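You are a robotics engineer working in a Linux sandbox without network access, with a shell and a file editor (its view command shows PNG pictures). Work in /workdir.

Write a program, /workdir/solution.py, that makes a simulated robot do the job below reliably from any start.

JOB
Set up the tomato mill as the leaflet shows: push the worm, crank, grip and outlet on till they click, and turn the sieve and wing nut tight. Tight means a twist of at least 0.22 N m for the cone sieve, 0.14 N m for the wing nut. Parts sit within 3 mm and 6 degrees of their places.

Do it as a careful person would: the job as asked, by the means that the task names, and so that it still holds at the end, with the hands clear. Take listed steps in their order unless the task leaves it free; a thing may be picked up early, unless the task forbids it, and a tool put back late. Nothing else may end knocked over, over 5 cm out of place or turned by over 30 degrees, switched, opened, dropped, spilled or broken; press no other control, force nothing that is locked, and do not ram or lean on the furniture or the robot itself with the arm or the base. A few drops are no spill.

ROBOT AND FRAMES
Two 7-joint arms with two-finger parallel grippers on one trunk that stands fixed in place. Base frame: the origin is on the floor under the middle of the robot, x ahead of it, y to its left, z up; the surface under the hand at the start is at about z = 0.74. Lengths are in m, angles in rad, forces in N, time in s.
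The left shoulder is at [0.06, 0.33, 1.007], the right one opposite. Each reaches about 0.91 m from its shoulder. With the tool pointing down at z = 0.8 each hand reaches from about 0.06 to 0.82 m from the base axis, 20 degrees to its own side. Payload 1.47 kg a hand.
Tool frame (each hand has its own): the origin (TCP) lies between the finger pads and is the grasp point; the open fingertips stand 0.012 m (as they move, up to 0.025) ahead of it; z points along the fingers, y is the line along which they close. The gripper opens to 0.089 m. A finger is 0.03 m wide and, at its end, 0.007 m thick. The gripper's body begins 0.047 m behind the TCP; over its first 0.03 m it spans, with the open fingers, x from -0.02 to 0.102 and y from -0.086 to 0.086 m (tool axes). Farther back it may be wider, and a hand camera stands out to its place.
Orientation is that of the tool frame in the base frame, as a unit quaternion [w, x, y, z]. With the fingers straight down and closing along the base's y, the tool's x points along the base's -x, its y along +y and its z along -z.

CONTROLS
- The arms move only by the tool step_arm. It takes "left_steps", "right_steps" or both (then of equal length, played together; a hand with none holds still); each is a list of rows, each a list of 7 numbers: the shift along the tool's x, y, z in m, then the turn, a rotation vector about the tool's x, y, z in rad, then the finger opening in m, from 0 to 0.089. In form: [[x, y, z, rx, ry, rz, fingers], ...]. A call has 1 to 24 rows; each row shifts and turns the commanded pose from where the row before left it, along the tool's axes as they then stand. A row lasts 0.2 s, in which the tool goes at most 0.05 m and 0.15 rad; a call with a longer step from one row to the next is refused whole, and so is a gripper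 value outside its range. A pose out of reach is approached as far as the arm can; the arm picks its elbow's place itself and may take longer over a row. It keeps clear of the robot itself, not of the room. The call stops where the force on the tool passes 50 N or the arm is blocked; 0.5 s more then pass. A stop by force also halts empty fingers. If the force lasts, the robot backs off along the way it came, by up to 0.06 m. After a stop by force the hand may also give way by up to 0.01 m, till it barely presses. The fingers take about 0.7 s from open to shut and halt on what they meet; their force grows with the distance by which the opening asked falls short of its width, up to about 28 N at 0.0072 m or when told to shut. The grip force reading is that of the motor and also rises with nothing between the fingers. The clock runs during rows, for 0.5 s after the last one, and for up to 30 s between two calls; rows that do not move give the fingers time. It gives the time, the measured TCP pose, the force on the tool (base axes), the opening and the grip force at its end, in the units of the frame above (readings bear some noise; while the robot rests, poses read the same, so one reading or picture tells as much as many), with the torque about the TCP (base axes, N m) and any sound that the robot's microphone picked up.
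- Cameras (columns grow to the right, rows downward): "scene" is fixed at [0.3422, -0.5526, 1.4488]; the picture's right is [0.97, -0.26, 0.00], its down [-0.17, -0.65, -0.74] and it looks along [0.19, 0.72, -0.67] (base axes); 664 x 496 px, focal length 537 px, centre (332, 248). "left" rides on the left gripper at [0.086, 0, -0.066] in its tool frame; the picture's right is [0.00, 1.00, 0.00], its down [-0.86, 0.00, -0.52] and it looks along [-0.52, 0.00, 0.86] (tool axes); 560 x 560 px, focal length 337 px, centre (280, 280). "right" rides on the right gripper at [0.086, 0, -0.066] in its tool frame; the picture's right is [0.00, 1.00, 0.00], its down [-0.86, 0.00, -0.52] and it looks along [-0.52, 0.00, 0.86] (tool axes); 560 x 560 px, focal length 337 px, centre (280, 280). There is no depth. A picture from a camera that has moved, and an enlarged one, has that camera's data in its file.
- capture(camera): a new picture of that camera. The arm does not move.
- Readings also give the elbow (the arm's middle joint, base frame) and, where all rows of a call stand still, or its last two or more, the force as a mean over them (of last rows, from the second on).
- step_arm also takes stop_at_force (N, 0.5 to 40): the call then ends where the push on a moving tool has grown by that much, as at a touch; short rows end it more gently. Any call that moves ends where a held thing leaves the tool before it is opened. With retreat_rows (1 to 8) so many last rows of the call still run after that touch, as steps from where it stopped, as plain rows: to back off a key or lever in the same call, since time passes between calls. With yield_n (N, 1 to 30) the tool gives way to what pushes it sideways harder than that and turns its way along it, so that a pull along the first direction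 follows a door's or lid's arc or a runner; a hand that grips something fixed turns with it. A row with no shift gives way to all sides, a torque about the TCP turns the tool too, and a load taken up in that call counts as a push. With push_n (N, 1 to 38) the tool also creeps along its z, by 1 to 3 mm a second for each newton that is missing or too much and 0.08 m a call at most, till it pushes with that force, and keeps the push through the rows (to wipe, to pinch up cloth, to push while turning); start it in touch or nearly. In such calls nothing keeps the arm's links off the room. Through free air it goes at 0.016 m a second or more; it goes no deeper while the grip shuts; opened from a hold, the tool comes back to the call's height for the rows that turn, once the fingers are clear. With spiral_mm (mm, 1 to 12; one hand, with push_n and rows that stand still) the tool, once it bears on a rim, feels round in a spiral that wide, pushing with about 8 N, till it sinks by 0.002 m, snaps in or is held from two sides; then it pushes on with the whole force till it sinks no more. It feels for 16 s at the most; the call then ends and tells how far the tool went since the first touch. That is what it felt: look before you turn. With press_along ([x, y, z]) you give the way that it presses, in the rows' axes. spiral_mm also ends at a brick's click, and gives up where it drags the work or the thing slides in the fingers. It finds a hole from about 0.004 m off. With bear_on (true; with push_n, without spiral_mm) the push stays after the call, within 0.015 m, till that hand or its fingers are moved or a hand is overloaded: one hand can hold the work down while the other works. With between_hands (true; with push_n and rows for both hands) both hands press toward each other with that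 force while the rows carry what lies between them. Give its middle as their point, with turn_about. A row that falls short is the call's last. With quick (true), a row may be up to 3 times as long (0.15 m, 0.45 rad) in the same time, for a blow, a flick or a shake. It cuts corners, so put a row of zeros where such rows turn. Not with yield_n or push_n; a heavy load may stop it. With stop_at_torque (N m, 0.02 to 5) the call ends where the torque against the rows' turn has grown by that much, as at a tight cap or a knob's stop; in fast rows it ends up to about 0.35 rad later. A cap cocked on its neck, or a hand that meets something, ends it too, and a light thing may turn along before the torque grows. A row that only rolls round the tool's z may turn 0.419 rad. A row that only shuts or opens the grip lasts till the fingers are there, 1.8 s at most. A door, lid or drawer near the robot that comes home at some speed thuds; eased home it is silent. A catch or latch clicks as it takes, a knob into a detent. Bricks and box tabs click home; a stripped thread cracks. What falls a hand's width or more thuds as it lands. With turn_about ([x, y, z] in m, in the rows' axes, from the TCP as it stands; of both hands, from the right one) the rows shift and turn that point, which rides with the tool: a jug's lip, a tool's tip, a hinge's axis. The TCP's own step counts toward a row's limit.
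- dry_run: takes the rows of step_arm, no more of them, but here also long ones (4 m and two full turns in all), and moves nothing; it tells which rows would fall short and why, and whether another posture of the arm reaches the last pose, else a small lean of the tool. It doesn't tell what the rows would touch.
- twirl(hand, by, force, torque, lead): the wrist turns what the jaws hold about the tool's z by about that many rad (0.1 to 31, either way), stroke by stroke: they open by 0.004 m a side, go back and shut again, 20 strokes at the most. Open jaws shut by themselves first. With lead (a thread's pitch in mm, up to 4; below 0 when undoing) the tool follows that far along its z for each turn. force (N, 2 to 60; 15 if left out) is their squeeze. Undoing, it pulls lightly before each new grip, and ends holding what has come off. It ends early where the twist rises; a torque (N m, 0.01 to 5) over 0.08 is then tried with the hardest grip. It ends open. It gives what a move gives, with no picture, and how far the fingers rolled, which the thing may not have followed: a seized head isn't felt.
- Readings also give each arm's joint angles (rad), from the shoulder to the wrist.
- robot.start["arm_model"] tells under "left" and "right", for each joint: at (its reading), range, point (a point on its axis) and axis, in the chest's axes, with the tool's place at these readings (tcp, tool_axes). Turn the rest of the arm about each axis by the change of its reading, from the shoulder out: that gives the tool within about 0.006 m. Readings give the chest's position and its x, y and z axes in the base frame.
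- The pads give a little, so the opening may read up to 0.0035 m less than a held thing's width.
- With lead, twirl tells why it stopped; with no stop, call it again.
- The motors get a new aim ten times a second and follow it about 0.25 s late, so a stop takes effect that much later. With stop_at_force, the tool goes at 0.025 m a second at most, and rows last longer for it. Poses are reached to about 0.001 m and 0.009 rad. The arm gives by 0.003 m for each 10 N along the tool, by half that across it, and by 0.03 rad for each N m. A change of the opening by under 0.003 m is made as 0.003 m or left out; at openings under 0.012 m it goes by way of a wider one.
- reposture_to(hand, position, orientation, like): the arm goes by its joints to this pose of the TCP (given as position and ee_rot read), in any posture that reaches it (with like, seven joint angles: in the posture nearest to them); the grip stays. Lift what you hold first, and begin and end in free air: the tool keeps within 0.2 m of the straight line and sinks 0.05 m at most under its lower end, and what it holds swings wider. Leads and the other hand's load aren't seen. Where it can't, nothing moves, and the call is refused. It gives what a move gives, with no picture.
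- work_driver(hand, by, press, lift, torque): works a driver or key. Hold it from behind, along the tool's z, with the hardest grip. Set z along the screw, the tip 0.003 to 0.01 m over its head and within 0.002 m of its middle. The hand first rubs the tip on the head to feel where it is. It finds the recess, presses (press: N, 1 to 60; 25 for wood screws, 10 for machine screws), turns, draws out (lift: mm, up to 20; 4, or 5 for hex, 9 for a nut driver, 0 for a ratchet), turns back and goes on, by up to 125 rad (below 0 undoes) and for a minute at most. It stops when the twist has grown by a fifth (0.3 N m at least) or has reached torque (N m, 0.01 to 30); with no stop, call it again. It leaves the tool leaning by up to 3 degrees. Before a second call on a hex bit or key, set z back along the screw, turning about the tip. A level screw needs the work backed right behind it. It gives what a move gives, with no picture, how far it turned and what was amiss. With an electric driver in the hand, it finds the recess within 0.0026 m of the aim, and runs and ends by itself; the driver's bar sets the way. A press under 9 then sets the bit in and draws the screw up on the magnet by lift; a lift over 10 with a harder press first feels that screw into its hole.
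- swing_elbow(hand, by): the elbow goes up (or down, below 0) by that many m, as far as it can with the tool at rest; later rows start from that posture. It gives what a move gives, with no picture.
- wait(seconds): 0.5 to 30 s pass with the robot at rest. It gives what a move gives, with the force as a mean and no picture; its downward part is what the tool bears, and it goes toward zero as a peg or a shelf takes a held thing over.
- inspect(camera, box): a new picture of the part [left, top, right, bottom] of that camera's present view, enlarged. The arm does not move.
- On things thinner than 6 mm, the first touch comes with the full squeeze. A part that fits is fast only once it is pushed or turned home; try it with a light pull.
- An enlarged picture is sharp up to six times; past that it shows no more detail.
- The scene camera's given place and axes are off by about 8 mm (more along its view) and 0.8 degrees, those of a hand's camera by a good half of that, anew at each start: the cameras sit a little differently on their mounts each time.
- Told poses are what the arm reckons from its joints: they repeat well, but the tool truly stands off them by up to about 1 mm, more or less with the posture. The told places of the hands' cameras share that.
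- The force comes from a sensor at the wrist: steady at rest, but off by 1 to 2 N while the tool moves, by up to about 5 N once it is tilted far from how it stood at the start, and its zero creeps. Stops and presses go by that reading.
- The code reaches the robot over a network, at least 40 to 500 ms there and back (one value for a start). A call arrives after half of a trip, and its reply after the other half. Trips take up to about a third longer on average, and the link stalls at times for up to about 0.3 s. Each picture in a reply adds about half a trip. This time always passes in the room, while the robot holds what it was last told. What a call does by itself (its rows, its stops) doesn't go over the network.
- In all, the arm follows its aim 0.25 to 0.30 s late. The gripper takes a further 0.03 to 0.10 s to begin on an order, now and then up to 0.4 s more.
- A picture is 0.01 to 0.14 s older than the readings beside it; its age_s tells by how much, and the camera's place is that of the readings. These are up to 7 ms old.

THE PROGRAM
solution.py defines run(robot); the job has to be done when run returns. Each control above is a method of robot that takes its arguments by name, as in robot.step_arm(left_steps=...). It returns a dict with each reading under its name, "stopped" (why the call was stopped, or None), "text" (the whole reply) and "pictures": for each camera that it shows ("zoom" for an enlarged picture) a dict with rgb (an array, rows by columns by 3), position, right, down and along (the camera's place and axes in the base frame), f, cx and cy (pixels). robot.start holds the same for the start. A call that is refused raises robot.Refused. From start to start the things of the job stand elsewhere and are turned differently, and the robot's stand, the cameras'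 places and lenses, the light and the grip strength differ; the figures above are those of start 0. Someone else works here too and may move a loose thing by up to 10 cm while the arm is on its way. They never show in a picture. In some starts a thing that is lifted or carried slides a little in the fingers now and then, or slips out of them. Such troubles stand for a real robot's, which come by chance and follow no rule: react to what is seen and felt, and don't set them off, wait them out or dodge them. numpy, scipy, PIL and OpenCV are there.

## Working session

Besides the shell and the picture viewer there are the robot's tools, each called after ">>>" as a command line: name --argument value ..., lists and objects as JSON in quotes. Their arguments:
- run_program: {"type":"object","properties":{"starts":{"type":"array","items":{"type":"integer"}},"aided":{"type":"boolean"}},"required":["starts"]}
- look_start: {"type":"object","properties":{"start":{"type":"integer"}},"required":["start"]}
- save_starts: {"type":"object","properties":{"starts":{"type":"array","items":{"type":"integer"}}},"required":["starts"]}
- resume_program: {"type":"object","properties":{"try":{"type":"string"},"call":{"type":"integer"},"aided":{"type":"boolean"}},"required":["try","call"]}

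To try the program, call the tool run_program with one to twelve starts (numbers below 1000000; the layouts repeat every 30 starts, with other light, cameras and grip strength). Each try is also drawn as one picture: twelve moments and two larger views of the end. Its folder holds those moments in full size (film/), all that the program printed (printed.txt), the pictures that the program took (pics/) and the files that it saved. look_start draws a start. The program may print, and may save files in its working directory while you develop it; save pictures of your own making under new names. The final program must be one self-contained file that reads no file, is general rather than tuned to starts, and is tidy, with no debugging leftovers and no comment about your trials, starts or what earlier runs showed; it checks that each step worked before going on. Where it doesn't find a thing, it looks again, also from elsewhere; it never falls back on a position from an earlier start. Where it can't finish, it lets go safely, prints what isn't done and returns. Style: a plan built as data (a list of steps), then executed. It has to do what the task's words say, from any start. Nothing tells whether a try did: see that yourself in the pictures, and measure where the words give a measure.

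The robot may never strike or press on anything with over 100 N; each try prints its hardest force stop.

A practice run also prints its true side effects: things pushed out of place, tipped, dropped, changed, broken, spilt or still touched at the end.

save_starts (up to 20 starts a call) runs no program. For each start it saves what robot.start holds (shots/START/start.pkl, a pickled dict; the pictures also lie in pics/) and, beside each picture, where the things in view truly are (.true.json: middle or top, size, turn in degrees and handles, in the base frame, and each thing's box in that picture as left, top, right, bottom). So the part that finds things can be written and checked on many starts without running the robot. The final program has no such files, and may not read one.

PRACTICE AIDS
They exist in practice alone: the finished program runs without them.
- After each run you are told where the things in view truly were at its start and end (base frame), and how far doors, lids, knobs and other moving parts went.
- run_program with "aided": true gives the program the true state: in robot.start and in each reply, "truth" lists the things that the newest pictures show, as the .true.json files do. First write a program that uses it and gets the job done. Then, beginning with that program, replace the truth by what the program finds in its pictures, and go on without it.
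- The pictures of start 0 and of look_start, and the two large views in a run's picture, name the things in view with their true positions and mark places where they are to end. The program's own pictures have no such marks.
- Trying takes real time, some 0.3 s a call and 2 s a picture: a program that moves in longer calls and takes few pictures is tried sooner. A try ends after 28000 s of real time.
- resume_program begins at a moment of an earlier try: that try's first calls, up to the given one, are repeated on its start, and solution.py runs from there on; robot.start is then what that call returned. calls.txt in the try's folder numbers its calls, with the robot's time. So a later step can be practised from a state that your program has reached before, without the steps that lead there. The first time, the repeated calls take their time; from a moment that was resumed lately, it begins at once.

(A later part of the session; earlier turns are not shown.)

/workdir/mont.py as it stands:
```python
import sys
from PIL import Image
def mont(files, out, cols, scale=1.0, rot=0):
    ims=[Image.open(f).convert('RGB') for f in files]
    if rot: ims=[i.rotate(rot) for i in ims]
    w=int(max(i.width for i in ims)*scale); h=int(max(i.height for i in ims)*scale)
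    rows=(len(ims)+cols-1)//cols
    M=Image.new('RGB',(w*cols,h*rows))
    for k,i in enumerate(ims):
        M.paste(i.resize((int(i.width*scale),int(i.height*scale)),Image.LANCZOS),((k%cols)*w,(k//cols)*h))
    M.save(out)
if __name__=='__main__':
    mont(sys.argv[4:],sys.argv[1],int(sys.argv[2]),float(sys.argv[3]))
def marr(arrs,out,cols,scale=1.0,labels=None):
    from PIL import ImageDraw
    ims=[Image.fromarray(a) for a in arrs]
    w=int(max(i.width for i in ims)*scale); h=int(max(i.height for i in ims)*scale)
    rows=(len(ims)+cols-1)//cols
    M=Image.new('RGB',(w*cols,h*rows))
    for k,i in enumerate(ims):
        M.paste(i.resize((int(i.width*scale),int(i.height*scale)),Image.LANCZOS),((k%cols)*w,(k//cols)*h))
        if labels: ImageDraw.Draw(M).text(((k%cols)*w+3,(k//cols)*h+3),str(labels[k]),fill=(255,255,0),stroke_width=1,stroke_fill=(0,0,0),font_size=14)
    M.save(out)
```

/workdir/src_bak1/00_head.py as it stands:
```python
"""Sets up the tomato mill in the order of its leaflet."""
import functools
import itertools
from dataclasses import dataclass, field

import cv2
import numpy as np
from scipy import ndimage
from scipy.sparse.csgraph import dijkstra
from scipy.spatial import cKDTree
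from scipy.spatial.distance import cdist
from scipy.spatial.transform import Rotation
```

```bash
cd /workdir && ./lg 057_start15 190 | awk '/> lead_on \(crank/{f=1} /===== turn the wing/{f=0} f' | grep -v "reposture\|wait"; ./lg 057_start15 190 | awk '/===== push the grip/{f=1} f' | grep -v "^ [0-9]* t=" | grep -v "glance\|close_look\|TRUTH\|boxed" | tail -32 | cut -c1-220
```

```text
[159] > lead_on (crank)
 160 t=365.1 r p=[ 47.91 -66.36 14.51] F=[0.7 0.5 0.1] M=[-0.05 0.1 -0.02] g=20.4/0.0 
 161 t=367.4 r p=[ 47.29 -66.57 74.81] F=[ 0.8 0.4 -0.1] M=[-0.05 0.13 -0.01] g=20.4/0.0 
[163] on mill crank 0.70 160 [0.65 0.21 4.16] tilt 0.2 roll 0.0 middle [ 0.34 -85.54 -45.61]
[163] TRUTH mill crank [ 0.22 -86.45 -45.66] yaw 126.0 tilt 90 {}
 166 t=380.3 r p=[ 0.07 -98.21 68.12] F=[1. 0.4 0.4] M=[-0.05 0.15 0.03] g=41.2/0.1 
 167 t=381.5 r p=[ 0.06 -95.78 57.02] F=[0.3 0.4 0.4] M=[-0.05 0.04 0. ] g=41.2/0.1 
 168 t=384.5 r {stop_at_force: 5} p=[ 0.1 -82.77 10.45] F=[0.7 0.4 0.3] M=[-0.06 0.1 0.03] g=41.2/0.0 
 169 t=386.1 r p=[ 0.3 -82.97 10.75] F=[0.6 0.4 0.5] M=[-0.06 0.15 0.05] g=24.8/27.5 
[170] load crank 0.7570498676131514 change in tool [-0.53 0.46 -0.01 2.75 1.43 0.42] middle [ -1.99 -83.55 -45.37]
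[170] TRUTH mill crank [ 0.22 -86.45 -45.66] yaw 136.0 tilt 90 {}
 171 t=389.1 r {stop_at_force: 12} p=[ -0.43 -82.84 11.81] F=[-0.7 0.9 2.7] M=[-0.02 0.14 0.05] g=24.8/28.3 
[172] load crank 0.7276626022406794 change in tool [-0.1 1.67 0.18 8.2 0.08 1.91] middle [ -6.16 -85.75 -44.42]
[172] TRUTH mill crank [ 2.22 -88.45 -44.66] yaw -31.0 tilt 88 {}
 173 t=393.1 r {stop_at_force: 12} p=[ -1.76 -83.24 11.35] F=[-0.5 0.1 2.7] M=[0.04 0.1 0.04] g=24.8/28.1 
[174] load crank 0.7286103258878642 change in tool [-0.06 0.05 0.04 0.26 -0.08 0.1 ] middle [ -0.4 -85.48 -45.06]
[174] TRUTH mill crank [ 8.22 -88.45 -43.66] yaw -8.0 tilt 89 {}
 175 t=395.6 r {stop_at_force: 12} p=[ -2. -82.8 11.15] F=[-0.7 0.3 3. ] M=[-0.01 0.11 0.02] g=24.8/28.4 
[175] > slide (right . . .)
 176 t=397.2 r {stop_at_force: 4} p=[ -2.4 -81.9 11.16] F=[0.2 1.6 1.1] M=[0. 0.13 0.04] g=24.8/28.0 STOP | stopped in row 2 (right hand): dF
 177 t=399.9 r {push_n: 4.50185042157407, yield_n: 2} p=[ -2.1 -79.3 10.96] F=[ 0.8 -3.1 1. ] M=[-0.02 0.17 0.01] g=24.8/28.4 
[177] < slide (right . . .) True cpu 0.0
[177] > click (crank)
 178 t=402.4 r {push_n: 7.50185042157407, yield_n: 2} p=[ -2.2 -79.2 10.96] F=[-0.1 -7.2 2. ] M=[-0.06 0.16 0.1 ] g=24.8/28.2 
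 179 t=404.9 r {push_n: 11.50185042157407, yield_n: 2} p=[ -2.3 -79.1 10.96] F=[ 1.5 -10. 0.7] M=[-0.18 0.17 0.1 ] g=24.8/27.9 
 180 t=407.4 r {push_n: 15.50185042157407, yield_n: 2} p=[ -2.4 -78.9 10.96] F=[ 1.4 -14.7 0.3] M=[-0.24 0.14 0.1 ] g=24.8/28.0 
 181 t=409.9 r {push_n: 19.50185042157407, yield_n: 2} p=[ -2.31 -77.3 10.97] F=[ -0.9 -18.7 1.8] M=[-0.33 0.15 0.02] g=24.8/27.9 
 182 t=412.4 r {push_n: 23.50185042157407, yield_n: 2} p=[ -2.21 -74.5 10.88] F=[ -0.8 -23.6 1.2] M=[-0.2 0.11 0.1 ] g=24.8/27.9 
 183 t=414.8 r {push_n: 27.50185042157407, yield_n: 2} p=[ -2.11 -74.3 10.88] F=[ 0.2 -26.9 1.7] M=[-0.26 0.04 0.02] g=24.8/28.0 
 184 t=417.3 r {push_n: 31.50185042157407, yield_n: 2} p=[ -2.11 -73.4 10.88] F=[ 1.2 -30.5 0.9] M=[-0.3 0.1 0.02] g=24.8/27.9 
 185 t=420.3 r {push_n: 1.0, yield_n: 2} p=[ -2.91 -74. 11.58] F=[ 1.6 -1.6 -0.9] M=[-0.03 0.06 0.02] g=24.8/28.4 
 186 t=421.8 r p=[ -3.81 -71.61 12.39] F=[0.7 0.6 0.1] M=[-0.06 0.1 0. ] g=37.2/0.1 
 187 t=424.1 r p=[-16.18 -81.77 70.68] F=[0.7 0.9 0.3] M=[-0.11 0.13 -0.01] g=37.2/0.0 
[188] on mill crank 0.72 57 [-0.16 -0.54 1. ] tilt 0.9 roll 5.1 middle [ 3.81 -81.66 -45. ]
[188] TRUTH mill crank [ 7.22 -83.45 -44.66] yaw 0.0 tilt 90 {}
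 189 t=427.1 r p=[-16.08 -81.24 70.15] F=[0.6 0.8 0.2] M=[-0.11 0.11 -0.01] g=11.2/0.0 
 193 t=433.1 r p=[ -1.66 -117.98 14.67] F=[0.5 0.6 0.5] M=[-0.1 0.09 0.03] g=11.2/0.1 
 194 t=436.7 r {stop_at_force: 5} p=[ -1.66 -99.88 13.58] F=[ 0. -0.6 0.5] M=[-0.08 0.08 0.02] g=10.8/0.0 STOP | stopped in row 13 (right hand): dF
 195 t=439.2 r {push_n: 7.301234238351985, yield_n: 2} p=[ -1.36 -99.48 13.58] F=[-0.4 -7.3 1.5] M=[-0.21 0.12 0.03] g=10.8/0.0 
 196 t=441.6 r {push_n: 11.301234238351986, yield_n: 2} p=[ -1.06 -99.38 13.78] F=[-0.1 -9.7 0.6] M=[-0.31 0.13 0. ] g=11.2/0.1 
 197 t=444.1 r {push_n: 15.301234238351986, yield_n: 2} p=[ -0.96 -98.68 14.48] F=[ -1.8 -15.7 1.5] M=[-0.36 0.11 0.05] g=11.2/0.4 
 198 t=446.5 r {push_n: 19.301234238351984, yield_n: 2} p=[ -1.06 -98.08 14.88] F=[ -0.7 -18. 2.5] M=[-0.44 0.09 -0.02] g=11.2/0.1 
 199 t=449.0 r {push_n: 23.301234238351984, yield_n: 2} p=[ -1.25 -96.18 16.09] F=[ -1.4 -23.4 4.2] M=[-0.51 0.1 0. ] g=11.2/0.2 | heard: snap
 200 t=452.0 r {push_n: 1.0, yield_n: 2} p=[ -3.25 -96.78 16.79] F=[ 3.1 -0.3 -0.9] M=[-0.15 0.02 -0.07] g=11.6/1.2 
 201 t=453.9 r p=[ -4.75 -123.48 16.07] F=[0.5 0.7 0.1] M=[-0.07 0.08 0.02] g=11.2/0.1 
[201] > check (crank)
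[202] on mill crank 0.76 56 [-0.5 -0.16 -0.4 ] tilt 0.4 roll 3.9 middle [ 2.99 -81.18 -44.24]
[202] TRUTH mill crank [ 7.22 -82.45 -43.66] yaw 0.0 tilt 90 {}
[202] SNAPSHOT crank done real 729s cpu 98s
[430] > slide (left . . . True True)
[433] < slide (left . . . True True) False cpu 0.0
[434] > line_up (left .)
[437] load grip 0.8271357612799518 change in tool [ 0. 0.02 -0.03 0.09 -0.08 -0. ] middle [ 6.74 -146.86 -89.03]
[438] < line_up (left .) . cpu 0.4
[438] > slide (left . . . True True)
[444] < slide (left . . . True True) False cpu 0.0
[445] > put_down (left .)
[445] > line_up (left .)
[445] > line_up (left .)
push the grip on till it clicks: there is no spot on which to set the grip
[445] SNAPSHOT grip FAILED real 1467s cpu 138s
[445] > put_down (left .)
[445] > line_up (left .)
[445] > line_up (left .)
take the hands clear: there is no spot on which to set the grip
[445] > put_down (left .)
[445] > line_up (left .)
[445] > line_up (left .)
take the hands clear: there is no spot on which to set the grip
[445] > put_down (left .)
[445] > line_up (left .)
[445] > line_up (left .)
take the hands clear: there is no spot on which to set the grip
[445] > put_down (left .)
[445] > line_up (left .)
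[445] > line_up (left .)
take the hands clear: there is no spot on which to set the grip
[445] > put_down (left .)
[445] > line_up (left .)
[445] > line_up (left .)
take the hands clear: there is no spot on which to set the grip
```

```bash
cd /workdir && d=runs/057_start15; python mont.py v/m1.png 4 0.6 $d/163_on_crank.jpg $d/170_load_crank.jpg $d/172_load_crank.jpg $d/202_on_crank.jpg; for s in 4 5 6 7 8 9 10 11 12 13 14; do echo "## $s"; awk '/> lead_on \(crank/{f=1} /> click \(crank/{f=0} f' runs/057_start$s/log.txt | grep "on mill crank\|load crank\|TRUTH" | sed -e 's/  */ /g' -e 's/yaw.*//' -e 's/change in tool//' | paste - - | cut -c1-200; done
```

```text
## 4
[147] on mill crank 0.69 163 [ 0.32 -0.23 3.33] tilt 0.4 roll 3.4 middle [ 2.42 -84.82 -45.14]	[147] TRUTH mill crank [ 2.71 -85.44 -44.45] 
[155] load crank 0.21691652971821507  [-2.45 -0.04 -2.92 0.05 1.24 -0.04] middle [ 2.07 -85.97 -42.42]	[155] TRUTH mill crank [ 2.71 -85.44 -44.45] 
[157] load crank 0.0  [0. 0. 0. 0. 0. 0.] middle [ 0.38 -85.48 -42.4 ]	[157] TRUTH mill crank [ 0.71 -85.44 -44.45] 
## 5
[163] on mill crank 0.72 173 [ 0.31 -0.58 5.5 ] tilt 0.1 roll -2.3 middle [ -2.17 -86.88 -45.23]	[163] TRUTH mill crank [ -1.65 -86.07 -45.7 ] 
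[170] load crank 0.7363620422931513  [-0.42 -0.04 0.32 -0.09 1.48 -0.21] middle [ -1.86 -85.79 -45.49]	[170] TRUTH mill crank [ -1.65 -86.07 -44.7 ] 
[172] load crank 0.723021293110952  [ 0.33 -0.56 -0.22 -2.62 0.22 -0.45] middle [ 2.1 -86.47 -44.62]	[172] TRUTH mill crank [ 0.35 -88.07 -44.7 ] 
[174] load crank 0.7252056455498056  [ 0. -0.01 0.01 0.02 0.01 0.11] middle [ -0.2 -86.25 -44.81]	[174] TRUTH mill crank [ -1.65 -88.07 -44.7 ] 
## 6
[136] on mill crank 0.68 202 [0.7 0.41 4.77] tilt 0.3 roll 1.3 middle [ 1.35 -86.24 -45.6 ]	[136] TRUTH mill crank [ 0.85 -85.86 -45.32] 
[145] load crank 0.7205830875989223  [-3.52 -0.25 0.28 -0.43 0.32 -0.54] middle [ 1.2 -86.43 -47.35]	[145] TRUTH mill crank [ 0.85 -85.86 -45.32] 
## 7
[214] on mill crank 0.68 213 [-0.16 -0.86 3.02] tilt 0.3 roll 6.5 middle [ 4.19 -84.55 -44.43]	[214] TRUTH mill crank [ 4.71 -83.76 -44.77] 
[221] load crank 0.7633317537071296  [ 0.26 0.02 -0.52 -0.16 1.31 -0.23] middle [ 4.65 -83.09 -44.99]	[221] TRUTH mill crank [ 4.71 -83.76 -44.77] 
[223] load crank 0.7913814503316606  [ 0.01 -0.07 0.02 -0.44 0.13 -0.28] middle [ 0.04 -83.51 -45.22]	[223] TRUTH mill crank [ -0.29 -83.76 -44.77] 
## 8
[181] on mill crank 0.64 205 [-0.3 -0.9 9.15] tilt 3.7 roll -2.5 middle [ -2.77 -87.51 -46.17]	[181] TRUTH mill crank [ -2.82 -87.26 -45.88] 
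[193] load crank 0.7308839086807567  [-1.22 0.09 0.53 -0.05 -0.2 -0.05] middle [ -2.01 -87.27 -46.91]	[193] TRUTH mill crank [ -2.82 -88.26 -45.88] 
[195] load crank 0.7362252372605105  [ 0.04 0.03 0.03 0.04 -0.03 -0.04] middle [ 0.03 -90.17 -45.83]	[195] TRUTH mill crank [ -0.82 -90.26 -44.88] 
## 9
[201] on mill crank 0.67 211 [-0.1 -0.7 2.36] tilt 0.4 roll 5.5 middle [ 3.67 -83.9 -44.56]	[201] TRUTH mill crank [ 4. -84.39 -44.53] 
[208] load crank 0.7574124654929733  [ 0.17 -0.2 0.14 -0.69 -0.13 0.08] middle [ 3.2 -82.35 -45.68]	[208] TRUTH mill crank [ 3. -83.39 -44.53] 
[210] load crank 0.7218655628865608  [-0.06 0.03 0.01 0.01 0.06 0.3 ] middle [ -0.38 -84.17 -45.59]	[210] TRUTH mill crank [ 0. -85.39 -44.53] 
## 10
[171] on mill crank 0.66 207 [0.79 0.15 5.43] tilt 0.1 roll -2.0 middle [ -1.36 -86.66 -45.8 ]	[171] TRUTH mill crank [ -0.33 -87.51 -45.76] 
[181] load crank 0.7058538428617874  [-0.95 -0.43 -0.09 -1.8 0.58 -1.02] middle [ 0.37 -86.74 -46.77]	[181] TRUTH mill crank [ 0.67 -86.51 -44.76] 
## 11
[154] on mill crank 0.64 207 [1.84 0.78 3.39] tilt 0.6 roll -0.8 middle [ -0.07 -84.83 -46.76]	[154] TRUTH mill crank [ -0.77 -83.69 -45.06] 
[162] load crank 0.751415249267132  [-0.27 0.01 0.11 -0.03 0.48 -0.39] middle [ -0.56 -84.08 -46.15]	[162] TRUTH mill crank [ -0.77 -83.69 -45.06] 
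## 12
[216] on mill crank 0.66 203 [ 0.23 -0.23 2.39] tilt 0.4 roll 5.2 middle [ 3.77 -83.89 -44.94]	[216] TRUTH mill crank [ 3.94 -82.69 -44.43] 
[223] load crank 0.788171815529531  [-0.5 0.41 0.45 1.67 1.82 0.22] middle [ 3.11 -82.22 -45.04]	[223] TRUTH mill crank [ 3.94 -82.69 -44.43] 
[225] load crank 0.7844044377314197  [-0.04 -0.17 0.04 -0.9 0.47 -0.37] middle [ 0.69 -83.41 -45.22]	[225] TRUTH mill crank [ 0.94 -83.69 -44.43] 
## 13
[175] on mill crank 0.21 201 [ 0.21 -0.18 2.31] tilt 0.6 roll 4.4 middle [ 3.43 -84.02 -44.83]	[175] TRUTH mill crank [ 8.05 -83.86 -45.22] 
[182] load crank 0.7533551719304168  [-0.48 1.18 0.29 6.4 0.11 -1.43] middle [ 7.53 -83.48 -44.16]	[182] TRUTH mill crank [ 8.05 -84.86 -45.22] 
[184] load crank 0.7281388266373712  [-0.04 -0.07 0.06 -0.07 0.04 -0.21] middle [ 0.06 -82.71 -45.09]	[184] TRUTH mill crank [ 0.05 -83.86 -46.22] 
## 14
[171] on mill crank 0.69 196 [ 0.07 -0. 6.25] tilt 0.7 roll 1.9 middle [ 1.37 -87.07 -45.31]	[171] TRUTH mill crank [ 1.7 -87.04 -45.66] 
[183] load crank 0.641180221551313  [-0.2 0.02 0.6 0.16 -0.06 0.02] middle [ 1.61 -86.95 -45.7 ]	[183] TRUTH mill crank [ 1.7 -87.04 -45.66] 
```

View /workdir/v/m1.png

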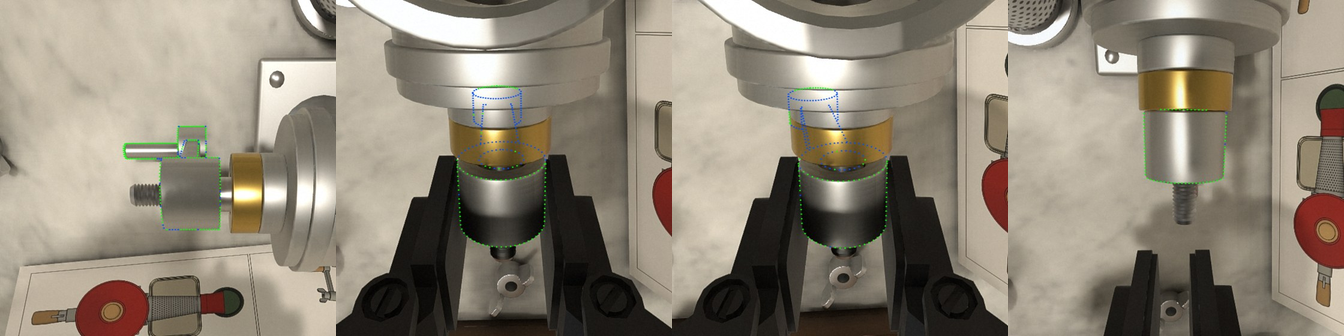

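```bash
cd /workdir && grep -h "on mill pusher" runs/057_start*/log.txt | cut -c1-150; d=runs/057_start14; ls $d/*on_pusher*; python mont.py v/m1.png 3 0.7 $(ls $d/*on_pusher* | head -2) $(ls runs/057_start12/*on_pusher*); grep -c "heard: snap" runs/057*/log.txt | tr '\n' ' '; for s in 4 5 6 7 8 9 10 11 12 13 14; do awk '/> click \(crank/{f=1} /> check \(crank/{f=0} f' runs/057_start$s/log.txt | grep -c "on mill"; done | tr '\n' ' '; grep -h REFUSED runs/057*/log.txt | cut -c1-260
```

```text
[487] on mill pusher 0.81 146 [-0.42 -0.61 -0.3 ] tilt 0.3 roll -120.0 middle [-0.7  -0.77 87.7 ]
[468] on mill pusher 0.85 151 [ 0.01 -1.18 -0.39] tilt 0.1 roll -165.2 middle [-0.05 -1.31 87.61]
[539] on mill pusher 0.83 149 [ 0.5  -0.66 -0.4 ] tilt 0.1 roll -75.2 middle [ 0.38 -0.64 87.6 ]
[536] on mill pusher 0.77 100 [-0.07  0.01  7.12] tilt 0.1 roll -90.3 middle [-0.13 -0.08 95.12]
[537] on mill pusher 0.76 100 [-0.08  0.02  7.77] tilt 0.1 roll -90.3 middle [-0.15 -0.04 95.77]
[538] on mill pusher 0.74 100 [-0.06  0.01  8.05] tilt 0.1 roll -90.2 middle [-0.13 -0.05 96.05]
[539] on mill pusher 0.74 100 [-0.07  0.01  8.09] tilt 0.1 roll -90.2 middle [-0.14 -0.04 96.09]
[540] on mill pusher 0.74 100 [-0.05  0.01  8.07] tilt 0.1 roll -90.2 middle [-0.11 -0.05 96.07]
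[541] on mill pusher 0.77 143 [ 0.83 -0.51 -0.8 ] tilt 0.2 roll -14.7 middle [ 0.6  -0.51 87.2 ]
[483] on mill pusher 0.85 145 [ 0.72  0.32 -0.65] tilt 0.1 roll -180.0 middle [ 0.65  0.36 87.35]
[514] on mill pusher 0.81 100 [-0.04  0.46 -0.3 ] tilt 0.1 roll -14.9 middle [-0.12  0.54 87.7 ]
[545] on mill pusher 0.73 151 [-1.96 -3.22 -1.3 ] tilt 2.6 roll 15.1 middle [-0.82 -0.95 86.64]
[530] on mill pusher 0.81 140 [ 1.07 -0.37 -0.98] tilt 0.2 roll 14.9 middle [ 1.   -0.5  87.02]
runs/057_start14/536_on_pusher.jpg
runs/057_start14/537_on_pusher.jpg
runs/057_start14/538_on_pusher.jpg
runs/057_start14/539_on_pusher.jpg
runs/057_start14/540_on_pusher.jpg
runs/057_start10/log.txt:4 runs/057_start11/log.txt:4 runs/057_start12/log.txt:4 runs/057_start13/log.txt:2 runs/057_start14/log.txt:4 runs/057_start15/log.txt:2 runs/057_start4/log.txt:2 runs/057_start5/log.txt:5 runs/057_start6/log.txt:4 runs/057_start7/log.txt:4 runs/057_start8/log.txt:4 runs/057_start9/log.txt:4 1 1 1 0 0 1 0 0 0 0 1 [335] REFUSED reposture_to was refused: it found no way there; nothing moved
[296] REFUSED reposture_to was refused: it found no way there; nothing moved
[297] REFUSED reposture_to was refused: it found no way there; nothing moved
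[297] REFUSED reposture_to was refused: it found no way there; nothing moved
[364] REFUSED reposture_to was refused: it found no way there; nothing moved
[332] REFUSED reposture_to was refused: it found no way there; nothing moved
```

View /workdir/v/m1.png

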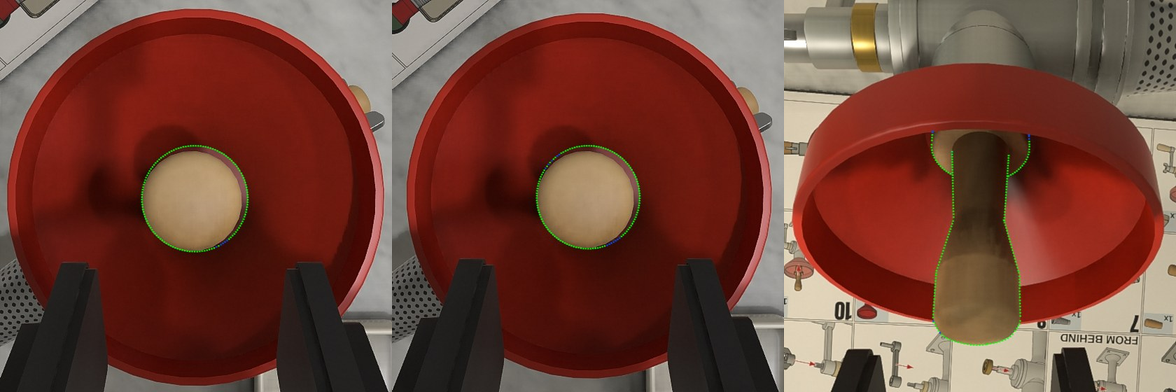

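```bash
cd /workdir && ./lg 057_start12 200 | awk '/===== set the dish/{f=1} f' | grep -v "reposture\|wait\|glance\|boxed" | head -64
```

```text
[567] ===== set the dish under the sieve
[567] > put_on (dish)
[567] < handling (dish . . ()) (Way(2.94 left w4 tilt45 at [ 197. 350. -130.] z [ 0.51 0.49 -0.71]) Way(0.58 left w4 tilt45 at [ -0. 103. -130.] z [ 0.71 0. -0.71])) cpu 0.3
[567] < handling (dish . . ()) (Way(2.94 left w4 tilt45 at [ 197. 350. -130.] z [ 0.51 0.49 -0.71]) Way(0.58 left w4 tilt45 at [ -0. 103. -130.] z [ 0.71 0. -0.71])) cpu 0.3
[567] > pick (dish Way(2.94 left w4 tilt45 at [ 197. 350. -130.] z [ 0.51 0.49 -0.71]))
 568 t=986.1 l p=[-49.8 209.51 1.43] F=[ 0.2 -0.5 -0.1] M=[0.06 0.01 0.02] g=19.6/0.2 
[579] close_look left dish 0.83 [846.01 369.18 757.67] moved [1.25 0.16]
 581 t=1001.8 l p=[179.54 278.92 -57.95] F=[-0.2 -0.6 0.7] M=[0.02 0.01 0.05] g=19.6/0.0 
 582 t=1004.4 l {stop_at_force: 5} p=[203.71 302.76 -93.74] F=[-0.1 -0.5 1.1] M=[-0.01 0.06 0.06] g=19.6/0.1 
 583 t=1005.4 l p=[203.91 302.86 -94.04] F=[-0.3 -0.7 0.7] M=[ 0. -0.02 0.05] g=4.0/26.1 
 584 t=1007.9 l {stop_at_force: 8} p=[203.71 302.45 -54.54] F=[-0.1 -0.7 -0.6] M=[-0.07 0.04 0.06] g=4.0/26.0 
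[585] load dish 0.7339385468328226 change in tool [-2.03 0.54 0.21 0.55 -0.47 0.11] middle [197.22 351.83 -72.1 ]
[585] TRUTH sauce dish [194.94 350.31 -72.43] yaw -46.0 tilt 0 {}
[585] > line_up (left .)
[602] load dish 0.8402414683870998 change in tool [ 1.51 0.25 -1.37 0.06 0.91 0.19] middle [ -1.8 102.57 -99.91]
[602] TRUTH sauce dish [ -2.06 103.31 -99.43] yaw -90.0 tilt 0 {}
 603 t=1034.9 l p=[-27.09 61.38 -88.26] F=[ 0.6 -0.5 -0.7] M=[-0.01 0.19 0.08] g=4.0/26.1 
[603] < line_up (left .) . cpu 4.4
[603] > slide (left . . . False True)
 604 t=1036.4 l {stop_at_force: 4} p=[-26.69 61.98 -93.86] F=[ 0.3 -0.4 2.1] M=[0.03 0.28 0.05] g=4.0/26.0 
 605 t=1038.0 l {push_n: 1.6999968293556105, yield_n: 6} p=[-26.69 61.98 -93.36] F=[ 0.4 -0.5 -0.7] M=[-0.01 0.17 0.07] g=4.0/26.1 
[605] < slide (left . . . False True) True cpu 0.0
[605] > true_up (dish)
 606 t=1039.1 l p=[-26.59 61.78 -93.26] F=[ 0.6 -0.2 0.8] M=[0.03 0.14 0.04] g=16.0/0.0 
 607 t=1040.8 l p=[-69.69 61.28 -51.36] F=[ 0.4 -0.3 0.8] M=[0.04 0.13 0.05] g=16.0/0.0 
[610] on mill dish 0.78 193 [ 0.22 -0.7 0.1 ] tilt 0.0 roll -0.1 middle [ 0.6 102.92 -111.91]
[610] TRUTH sauce dish [ -0.06 103.31 -111.43] yaw -90.0 tilt 0 {}
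[610] > check (dish)
[611] on mill dish 0.78 193 [ 0.24 -0.71 0.1 ] tilt 0.0 roll -0.0 middle [ 0.61 102.94 -111.9 ]
[611] TRUTH sauce dish [ -0.06 103.31 -111.43] yaw -90.0 tilt 0 {}
[611] SNAPSHOT dish done real 1484s cpu 165s
[611] ===== see that the cup is still in its place
[611] > put_on (cup)
[611] > check (cup)
[612] on mill cup 0.71 66 [1.74 2.37 0.08] tilt 0.0 roll -15.0 middle [ 1.56 190.07 -106.92]
[612] TRUTH skin cup [ -0.06 189.31 -106.43] yaw -21.0 tilt 0 {}
see that the cup is still in its place: the cup is 2.9 mm and 0 degrees off its place
[612] SNAPSHOT setback real 1484s cpu 166s
[612] > put_on (cup)
[612] < handling (cup . . ()) (Way(0.61 left w56 tilt30 at [ 2. 190. -130.] z [ 0. -0.5 -0.87]) Way(0.68 left w56 tilt30 at [ -0. 188. -130.] z [ 0. -0.5 -0.87])) cpu 0.5
[612] > pick (cup Way(0.61 left w56 tilt30 at [ 2. 190. -130.] z [ 0. -0.5 -0.87]))
 616 t=1052.6 l p=[ 1.59 224.69 -30.58] F=[ 0.1 0.2 -0.8] M=[-0.09 0. -0.01] g=72.0/0.0 
[617] close_look left cup 0.72 [650.53 206.9 762.81] moved [2.18 0. ]
[620] close_look right cup 0.66 [649.81 209.89 762.46] moved [2.13 0. ]
 621 t=1054.5 l p=[ 0.15 217.75 -41.51] F=[-0.1 0.3 -0.6] M=[-0.09 -0.02 0.01] g=72.0/0.1 
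 622 t=1057.1 l {stop_at_force: 5} p=[ 0.65 192.63 -83.6 ] F=[ 0. 0.2 -0.7] M=[-0.08 0. 0. ] g=72.0/0.1 
 623 t=1058.7 l p=[ 1.05 192.53 -83.3 ] F=[-0.2 0.3 -0.5] M=[-0.07 -0.01 0. ] g=55.3/27.7 
 624 t=1061.1 l {stop_at_force: 8} p=[ 0.49 192.15 -43.7 ] F=[ 0. 0.2 -1.4] M=[-0.09 -0.01 0. ] g=55.3/27.5 
[625] load cup 0.8053250513803891 change in tool [-0.04 0.02 -1.32 0.14 -0.46 0.41] middle [ 0.33 188.1 -65.8 ]
[625] TRUTH skin cup [ -0.06 189.31 -66.43] yaw -21.0 tilt 0 {}
[625] > line_up (left .)
[625] > put_down (left .)
[625] > line_up (left .)
[632] load cup 0.8142313446989223 change in tool [-0.02 -0.04 0.04 0.19 -0.06 0.21] middle [-189.9 -19.79 -81.77]
[632] TRUTH skin cup [-189.06 -18.69 -82.43] yaw -51.0 tilt 0 {}
 633 t=1071.9 l p=[-187.64 -16.44 -66.03] F=[-0.3 0.6 -1.9] M=[-0.16 -0.01 0.05] g=55.3/27.9 
[633] < line_up (left .) . cpu 1.2
[633] > slide (left . . .)
 634 t=1074.8 l {stop_at_force: 4} p=[-187.64 -16.33 -83.53] F=[-0.5 0.1 -0.7] M=[-0.07 -0.05 0.04] g=55.3/28.1 STOP | stopped in row 10 (left hand): dF
 635 t=1076.5 l {push_n: 1.0, yield_n: 6} p=[-187.54 -16.33 -83.63] F=[-0.6 0. 0. ] M=[-0.11 -0.04 0.05] g=55.3/27.7 
[635] < slide (left . . .) True cpu 0.0
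 636 t=1077.5 l p=[-187.84 -16.03 -83.93] F=[-0.4 0.2 -1.2] M=[-0.1 -0.01 0.03] g=67.2/0.0 
 637 t=1080.0 l p=[-173.17 8.17 -32.72] F=[-0.7 0.4 -1. ] M=[-0.12 -0.06 0.06] g=67.2/0.0 
[638] close_look left cup 0.73 [460.17 -1.44 763.1 ] moved [0.2 0. ]
```

```bash
cd /workdir && ls runs/057_start12 | grep -v "jpg\|state_"; for s in 5 6 7 8 9 10 11 12; do echo "## $s $(grep 'TRUTH.*hopper' runs/057_start$s/log.txt | tail -1 | sed -e 's/yaw.*//' -e 's/  */ /g')"; grep -A1 "on mill cup\|on mill dish" runs/057_start$s/log.txt | grep -v "^--" | sed -e 's/  */ /g' -e 's/yaw.*//' | paste - - | cut -c1-170; done
```

```text
calls.txt
film
film.png
log.txt
meta.pkl
pics
printed.txt
solution.py
## 5 [516] TRUTH red hopper [ 0.35 -0.07 75.3 ] 
[574] on mill cup 0.76 234 [-0.2 0. 0.1] tilt 0.0 roll -14.8 middle [ -0.7 187.7 -106.9]	[574] TRUTH skin cup [ 0.35 187.93 -106.7 ] 
[575] on mill cup 0.76 234 [-0.16 0.01 0.09] tilt 0.0 roll -14.8 middle [ -0.66 187.71 -106.91]	[575] TRUTH skin cup [ 0.35 187.93 -106.7 ] 
[610] on mill dish 0.74 194 [-0.11 -0.89 -0.08] tilt 0.0 roll -179.4 middle [ 0.62 102.59 -112.08]	[610] TRUTH sauce dish [ 1.35 102.93 -111.7 ] 
[611] on mill dish 0.75 194 [-0.11 -0.9 -0.08] tilt 0.0 roll -179.4 middle [ 0.63 102.6 -112.08]	[611] TRUTH sauce dish [ 1.35 102.93 -111.7 ] 
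[612] on mill cup 0.73 226 [-0.52 0.07 0.19] tilt 0.0 roll -14.8 middle [ -1.02 187.77 -106.81]	[612] TRUTH skin cup [ 0.35 187.93 -106.7 ] 
## 6 [460] TRUTH red hopper [-0.15 0.14 75.68] 
[511] on mill cup 0.75 219 [0.07 0.02 0.24] tilt 0.0 roll -135.2 middle [ 0.15 187.72 -106.76]	[511] TRUTH skin cup [ -0.15 187.14 -106.32] 
[512] on mill cup 0.76 219 [ 0.19 -0.06 0.22] tilt 0.0 roll -135.2 middle [ 0.27 187.64 -106.78]	[512] TRUTH skin cup [ -0.15 187.14 -106.32] 
[540] on mill dish 0.79 195 [-1.4 -0.03 -0.09] tilt 0.0 roll -0.0 middle [ 0.08 101.3 -112.09]	[540] TRUTH sauce dish [ -0.15 101.14 -111.32] 
[541] on mill dish 0.79 195 [-1.42 -0.03 -0.09] tilt 0.0 roll -0.0 middle [ 0.08 101.28 -112.09]	[541] TRUTH sauce dish [ -0.15 101.14 -111.32] 
[556] on mill dish 0.77 187 [ 0.4 0.12 -0.11] tilt 0.0 roll -0.0 middle [ -0.07 103.1 -112.11]	[556] TRUTH sauce dish [ -1.15 102.14 -111.32] 
[557] on mill dish 0.77 187 [ 0.4 0.11 -0.11] tilt 0.0 roll -0.0 middle [ -0.07 103.1 -112.11]	[557] TRUTH sauce dish [ -1.15 102.14 -111.32] 
[558] on mill cup 0.71 197 [0.64 0.53 0.32] tilt 0.0 roll -135.2 middle [ 0.72 188.23 -106.68]	[558] TRUTH skin cup [ -0.15 187.14 -106.32] 
## 7 [490] TRUTH red hopper [-0.29 0.24 75.23] 
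[565] on mill cup 0.78 234 [ 0.56 -0.36 0.08] tilt 0.0 roll 104.7 middle [ 0.57 187.34 -106.92]	[565] TRUTH skin cup [ 0.71 187.24 -106.77] 
[566] on mill cup 0.78 234 [ 0.58 -0.36 0.07] tilt 0.0 roll 104.7 middle [ 0.59 187.34 -106.93]	[566] TRUTH skin cup [ 0.71 187.24 -106.77] 
[612] on mill dish 0.72 183 [ 0.29 -0.53 -0.21] tilt 0.0 roll -179.9 middle [ 0.53 102.99 -112.21]	[612] TRUTH sauce dish [ -0.29 103.24 -111.77] 
[613] on mill dish 0.71 183 [ 0.29 -0.53 -0.23] tilt 0.0 roll -179.9 middle [ 0.54 102.99 -112.23]	[613] TRUTH sauce dish [ -0.29 103.24 -111.77] 
[614] on mill cup 0.69 81 [ 0.22 -0.11 0.16] tilt 0.0 roll 104.7 middle [ 0.23 187.59 -106.84]	[614] TRUTH skin cup [ 0.71 187.24 -106.77] 
## 8 [520] TRUTH red hopper [ 0.18 -1.26 75.12] 
[573] on mill cup 0.75 220 [ 0.2 -0.1 0.15] tilt 0.0 roll -29.7 middle [ 0.07 187.6 -106.85]	[573] TRUTH skin cup [ 0.18 186.74 -106.88] 
[574] on mill cup 0.75 220 [ 0.24 -0.12 0.14] tilt 0.0 roll -29.7 middle [ 0.12 187.57 -106.86]	[574] TRUTH skin cup [ 0.18 186.74 -106.88] 
[607] on mill dish 0.78 196 [0.77 0.49 0.1 ] tilt 0.0 roll 0.2 middle [ -0.56 103.47 -111.9 ]	[607] TRUTH sauce dish [ -1.82 102.74 -111.88] 
[608] on mill dish 0.78 196 [0.77 0.49 0.11] tilt 0.0 roll 0.2 middle [ -0.56 103.47 -111.89]	[608] TRUTH sauce dish [ -1.82 102.74 -111.88] 
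[609] on mill cup 0.68 225 [ 1.04 -0.06 0.3 ] tilt 0.0 roll -29.7 middle [ 0.92 187.64 -106.7 ]	[609] TRUTH skin cup [ 0.18 186.74 -106.88] 
## 9 [505] TRUTH red hopper [ 0. -1.39 75.47] 
[562] on mill cup 0.69 219 [ 0.7 -1.29 0.27] tilt 0.0 roll -134.9 middle [ 0.35 186.42 -106.73]	[562] TRUTH skin cup [ 0. 185.61 -106.53] 
[563] on mill cup 0.69 219 [ 0.7 -1.28 0.27] tilt 0.0 roll -134.9 middle [ 0.36 186.43 -106.73]	[563] TRUTH skin cup [ 0. 185.61 -106.53] 
[586] on mill cup 0.70 219 [ 0.25 -0.62 0.28] tilt 0.0 roll -135.0 middle [ -0.09 187.08 -106.72]	[586] TRUTH skin cup [ 0. 186.61 -106.53] 
[587] on mill cup 0.70 219 [ 0.26 -0.6 0.27] tilt 0.0 roll -135.0 middle [ -0.09 187.1 -106.73]	[587] TRUTH skin cup [ 0. 186.61 -106.53] 
[622] on mill dish 0.77 189 [-0.47 -0.32 0.09] tilt 0.0 roll -0.1 middle [ 0.14 102.23 -111.91]	[622] TRUTH sauce dish [ 0. 101.61 -111.53] 
[623] on mill dish 0.76 189 [-0.47 -0.32 0.09] tilt 0.0 roll -0.1 middle [ 0.13 102.23 -111.91]	[623] TRUTH sauce dish [ 0. 101.61 -111.53] 
[624] on mill cup 0.71 90 [1.32 0.71 0.19] tilt 0.0 roll -135.0 middle [ 0.97 188.42 -106.81]	[624] TRUTH skin cup [ 0. 186.61 -106.53] 
## 10 [462] TRUTH red hopper [ 0.67 -0.51 75.24] 
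[516] on mill cup 0.69 221 [ 0.36 -0.15 -0.09] tilt 0.0 roll -90.2 middle [ 0.25 187.55 -107.09]	[516] TRUTH skin cup [ 0.67 188.49 -106.76] 
[517] on mill cup 0.72 221 [ 0.14 -0.09 -0.04] tilt 0.0 roll -90.2 middle [ 0.02 187.61 -107.04]	[517] TRUTH skin cup [ 0.67 188.49 -106.76] 
[567] on mill dish 0.77 201 [-1.36 -0.66 -0.08] tilt 0.0 roll -179.8 middle [ 0.6 101.34 -112.08]	[567] TRUTH sauce dish [ 0.67 101.49 -111.76] 
[568] on mill dish 0.77 201 [-1.36 -0.65 -0.07] tilt 0.0 roll -179.8 middle [ 0.59 101.35 -112.07]	[568] TRUTH sauce dish [ 0.67 101.49 -111.76] 
[581] on mill dish 0.76 202 [ 0.07 -0.23 -0.1 ] tilt 0.0 roll -179.9 middle [ 0.17 102.77 -112.1 ]	[581] TRUTH sauce dish [ -0.33 102.49 -111.76] 
[582] on mill dish 0.77 202 [ 0.07 -0.23 -0.09] tilt 0.0 roll -179.9 middle [ 0.17 102.77 -112.09]	[582] TRUTH sauce dish [ -0.33 102.49 -111.76] 
[583] on mill cup 0.78 225 [-0.25 0.75 0.12] tilt 0.0 roll -90.2 middle [ -0.36 188.45 -106.88]	[583] TRUTH skin cup [ 0.67 188.49 -106.76] 
## 11 [442] TRUTH red hopper [-0.77 -0.69 74.94] 
[501] on mill cup 0.75 220 [-0.68 -0.17 0.18] tilt 0.0 roll -75.2 middle [ -0.75 187.53 -106.82]	[501] TRUTH skin cup [ -0.77 187.31 -107.06] 
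[502] on mill cup 0.77 220 [-0.59 -0.21 0.16] tilt 0.0 roll -75.2 middle [ -0.66 187.49 -106.84]	[502] TRUTH skin cup [ -0.77 187.31 -107.06] 
[535] on mill dish 0.78 182 [ 0.8 -0.34 0.07] tilt 0.0 roll -0.0 middle [ 0.3 103.5 -111.93]	[535] TRUTH sauce dish [ -1.77 103.31 -112.06] 
[536] on mill dish 0.79 182 [ 0.8 -0.32 0.06] tilt 0.0 roll -0.0 middle [ 0.28 103.5 -111.94]	[536] TRUTH sauce dish [ -1.77 103.31 -112.06] 
[537] on mill cup 0.67 182 [0.51 0.63 0.12] tilt 0.0 roll -75.2 middle [ 0.44 188.33 -106.88]	[537] TRUTH skin cup [ -0.77 187.31 -107.06] 
## 12 [514] TRUTH red hopper [-0.06 0.31 75.57] 
[566] on mill cup 0.76 219 [0.96 0.69 0.09] tilt 0.0 roll -15.0 middle [ 0.78 188.39 -106.91]	[566] TRUTH skin cup [ -0.06 189.31 -106.43] 
[567] on mill cup 0.76 219 [0.95 0.81 0.1 ] tilt 0.0 roll -15.0 middle [ 0.78 188.51 -106.9 ]	[567] TRUTH skin cup [ -0.06 189.31 -106.43] 
[610] on mill dish 0.78 193 [ 0.22 -0.7 0.1 ] tilt 0.0 roll -0.1 middle [ 0.6 102.92 -111.91]	[610] TRUTH sauce dish [ -0.06 103.31 -111.43] 
[611] on mill dish 0.78 193 [ 0.24 -0.71 0.1 ] tilt 0.0 roll -0.0 middle [ 0.61 102.94 -111.9 ]	[611] TRUTH sauce dish [ -0.06 103.31 -111.43] 
[612] on mill cup 0.71 66 [1.74 2.37 0.08] tilt 0.0 roll -15.0 middle [ 1.56 190.07 -106.92]	[612] TRUTH skin cup [ -0.06 189.31 -106.43] 
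[660] on mill cup 0.78 219 [0.44 0.57 0.13] tilt 0.0 roll -15.0 middle [ 0.27 188.27 -106.87]	[660] TRUTH skin cup [ -0.06 189.31 -106.43] 
```

```bash
cd /workdir && cat ed.py; echo ----; cat t21.py; echo ----; cat t22.py; echo ----; cat t10.py; cat src/00_head.py; ls shots | tr '\n' ' '
```

```text
def sub(f,*pairs):
    f='/workdir/'+f; s=open(f).read()
    for a,b in zip(pairs[::2],pairs[1::2]):
        assert s.count(a)==1,(f,s.count(a),a)
        s=s.replace(a,b)
    open(f,'w').write(s)
def span(f,a,b,new):
    f='/workdir/'+f; s=open(f).read(); i=s.index(a); j=s.index(b,i+1) if b else len(s)
    open(f,'w').write(s[:i]+new+s[j:])
----
from off import *; from off import _desc
b=state('054_start6',206); part=NUT; m0=b.mill.copy(); P0=dict(b.poses); F0=list(b.fixtures)
def at(x,y):
    S=shift(x-m0[0,3],y-m0[1,3]); b.mill=S@m0; b.poses={p:S@T for p,T in P0.items() if p in b.mounted}; b.fixtures=[(s,S@T) for s,T in F0[:2]]; b.homes={}; ORG[:]=b.mill[:3,3]
G=pinches(20, 6, 24, (40, 45, 50,55,60), floor=2, spare=36)
for x,y in ((.7,.17),(.7,.27),(.7,.02),(.5,.02),(.6,.27)):
    at(x,y); seat=b.seat_of(part); print(x,y)
    T=seat@shift(z=part.proud/2); rolls=degrees(0,345,15)
    starts=[T@turn(Z*np.radians(a)) for a in rolls]
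    forth = screwed(T, *np.linspace(0, STROKE, 5)); flick = [(forth[-1][0], shift(0, aside, -0.0175)) for aside in (0, 0.045, 0)]
    for h in HANDS:
        rooms=b.rooms(h,(part,WORM))
        for k,g in enumerate(G):
            w=b.way(h,rooms,g,Berths(np.array(starts)),backed(HOVER)+forth+flick)
            if np.isfinite(w.cost): print('  ',h,k,' '.join('%d:%.1f'%(a,c) for a,c in zip(rolls,w.each) if np.isfinite(c)), w.tools[1][:3,2],w.tools[5][:3,2])
----
from off import *; from off import _desc
for s in (4,5,6,7,8,9):
    n=min(int(re.findall(r'state_(\d+)',f)[0]) for f in glob.glob(f'runs/054_start{s}/state*'))
    b=state(f'054_start{s}',n); print(s)
    for p in (WORM,CRANK,GRIP,SIEVE,OUTLET,HOPPER):
        for e in b.boxed_in(p): print('   ',e.name,rel(b,b.poses[e])[:3])
b=state('054_start6',206); seat=b.seat_of(NUT); b.turning_way(NUT,seat@turn(Z*0.7),())
b.turning_way(SIEVE,b.seat_of(SIEVE),b.loose())
----
from off import *; from off import _desc
for run,n in (('048_start1',121),('048_start3',218)):
    b=state(run,n)
    T=b.poses[CRANK]; m=apply(T,CRANK.shape.middle); R=resting(CRANK,Y*np.sign(T[2,1])); yaw=np.arctan2(T[1,0],T[0,0])-np.arctan2(R[1,0],R[0,0])
    b.poses[CRANK]=shift(*m[:2])@turn(Z*yaw)@R; print(apart(T,b.poses[CRANK]))
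    print(_desc(b.handling(CRANK,b.lying(CRANK),b.berths(CRANK))))
"""Sets up the tomato mill in the order of its leaflet."""
import contextlib
import functools
import itertools
import re
from dataclasses import dataclass

import cv2
import numpy as np
from scipy import ndimage
from scipy.sparse.csgraph import dijkstra
from scipy.spatial import cKDTree
from scipy.spatial.distance import cdist
from scipy.spatial.transform import Rotation

0 1 2 3 4 5 6 7 8 9 
```

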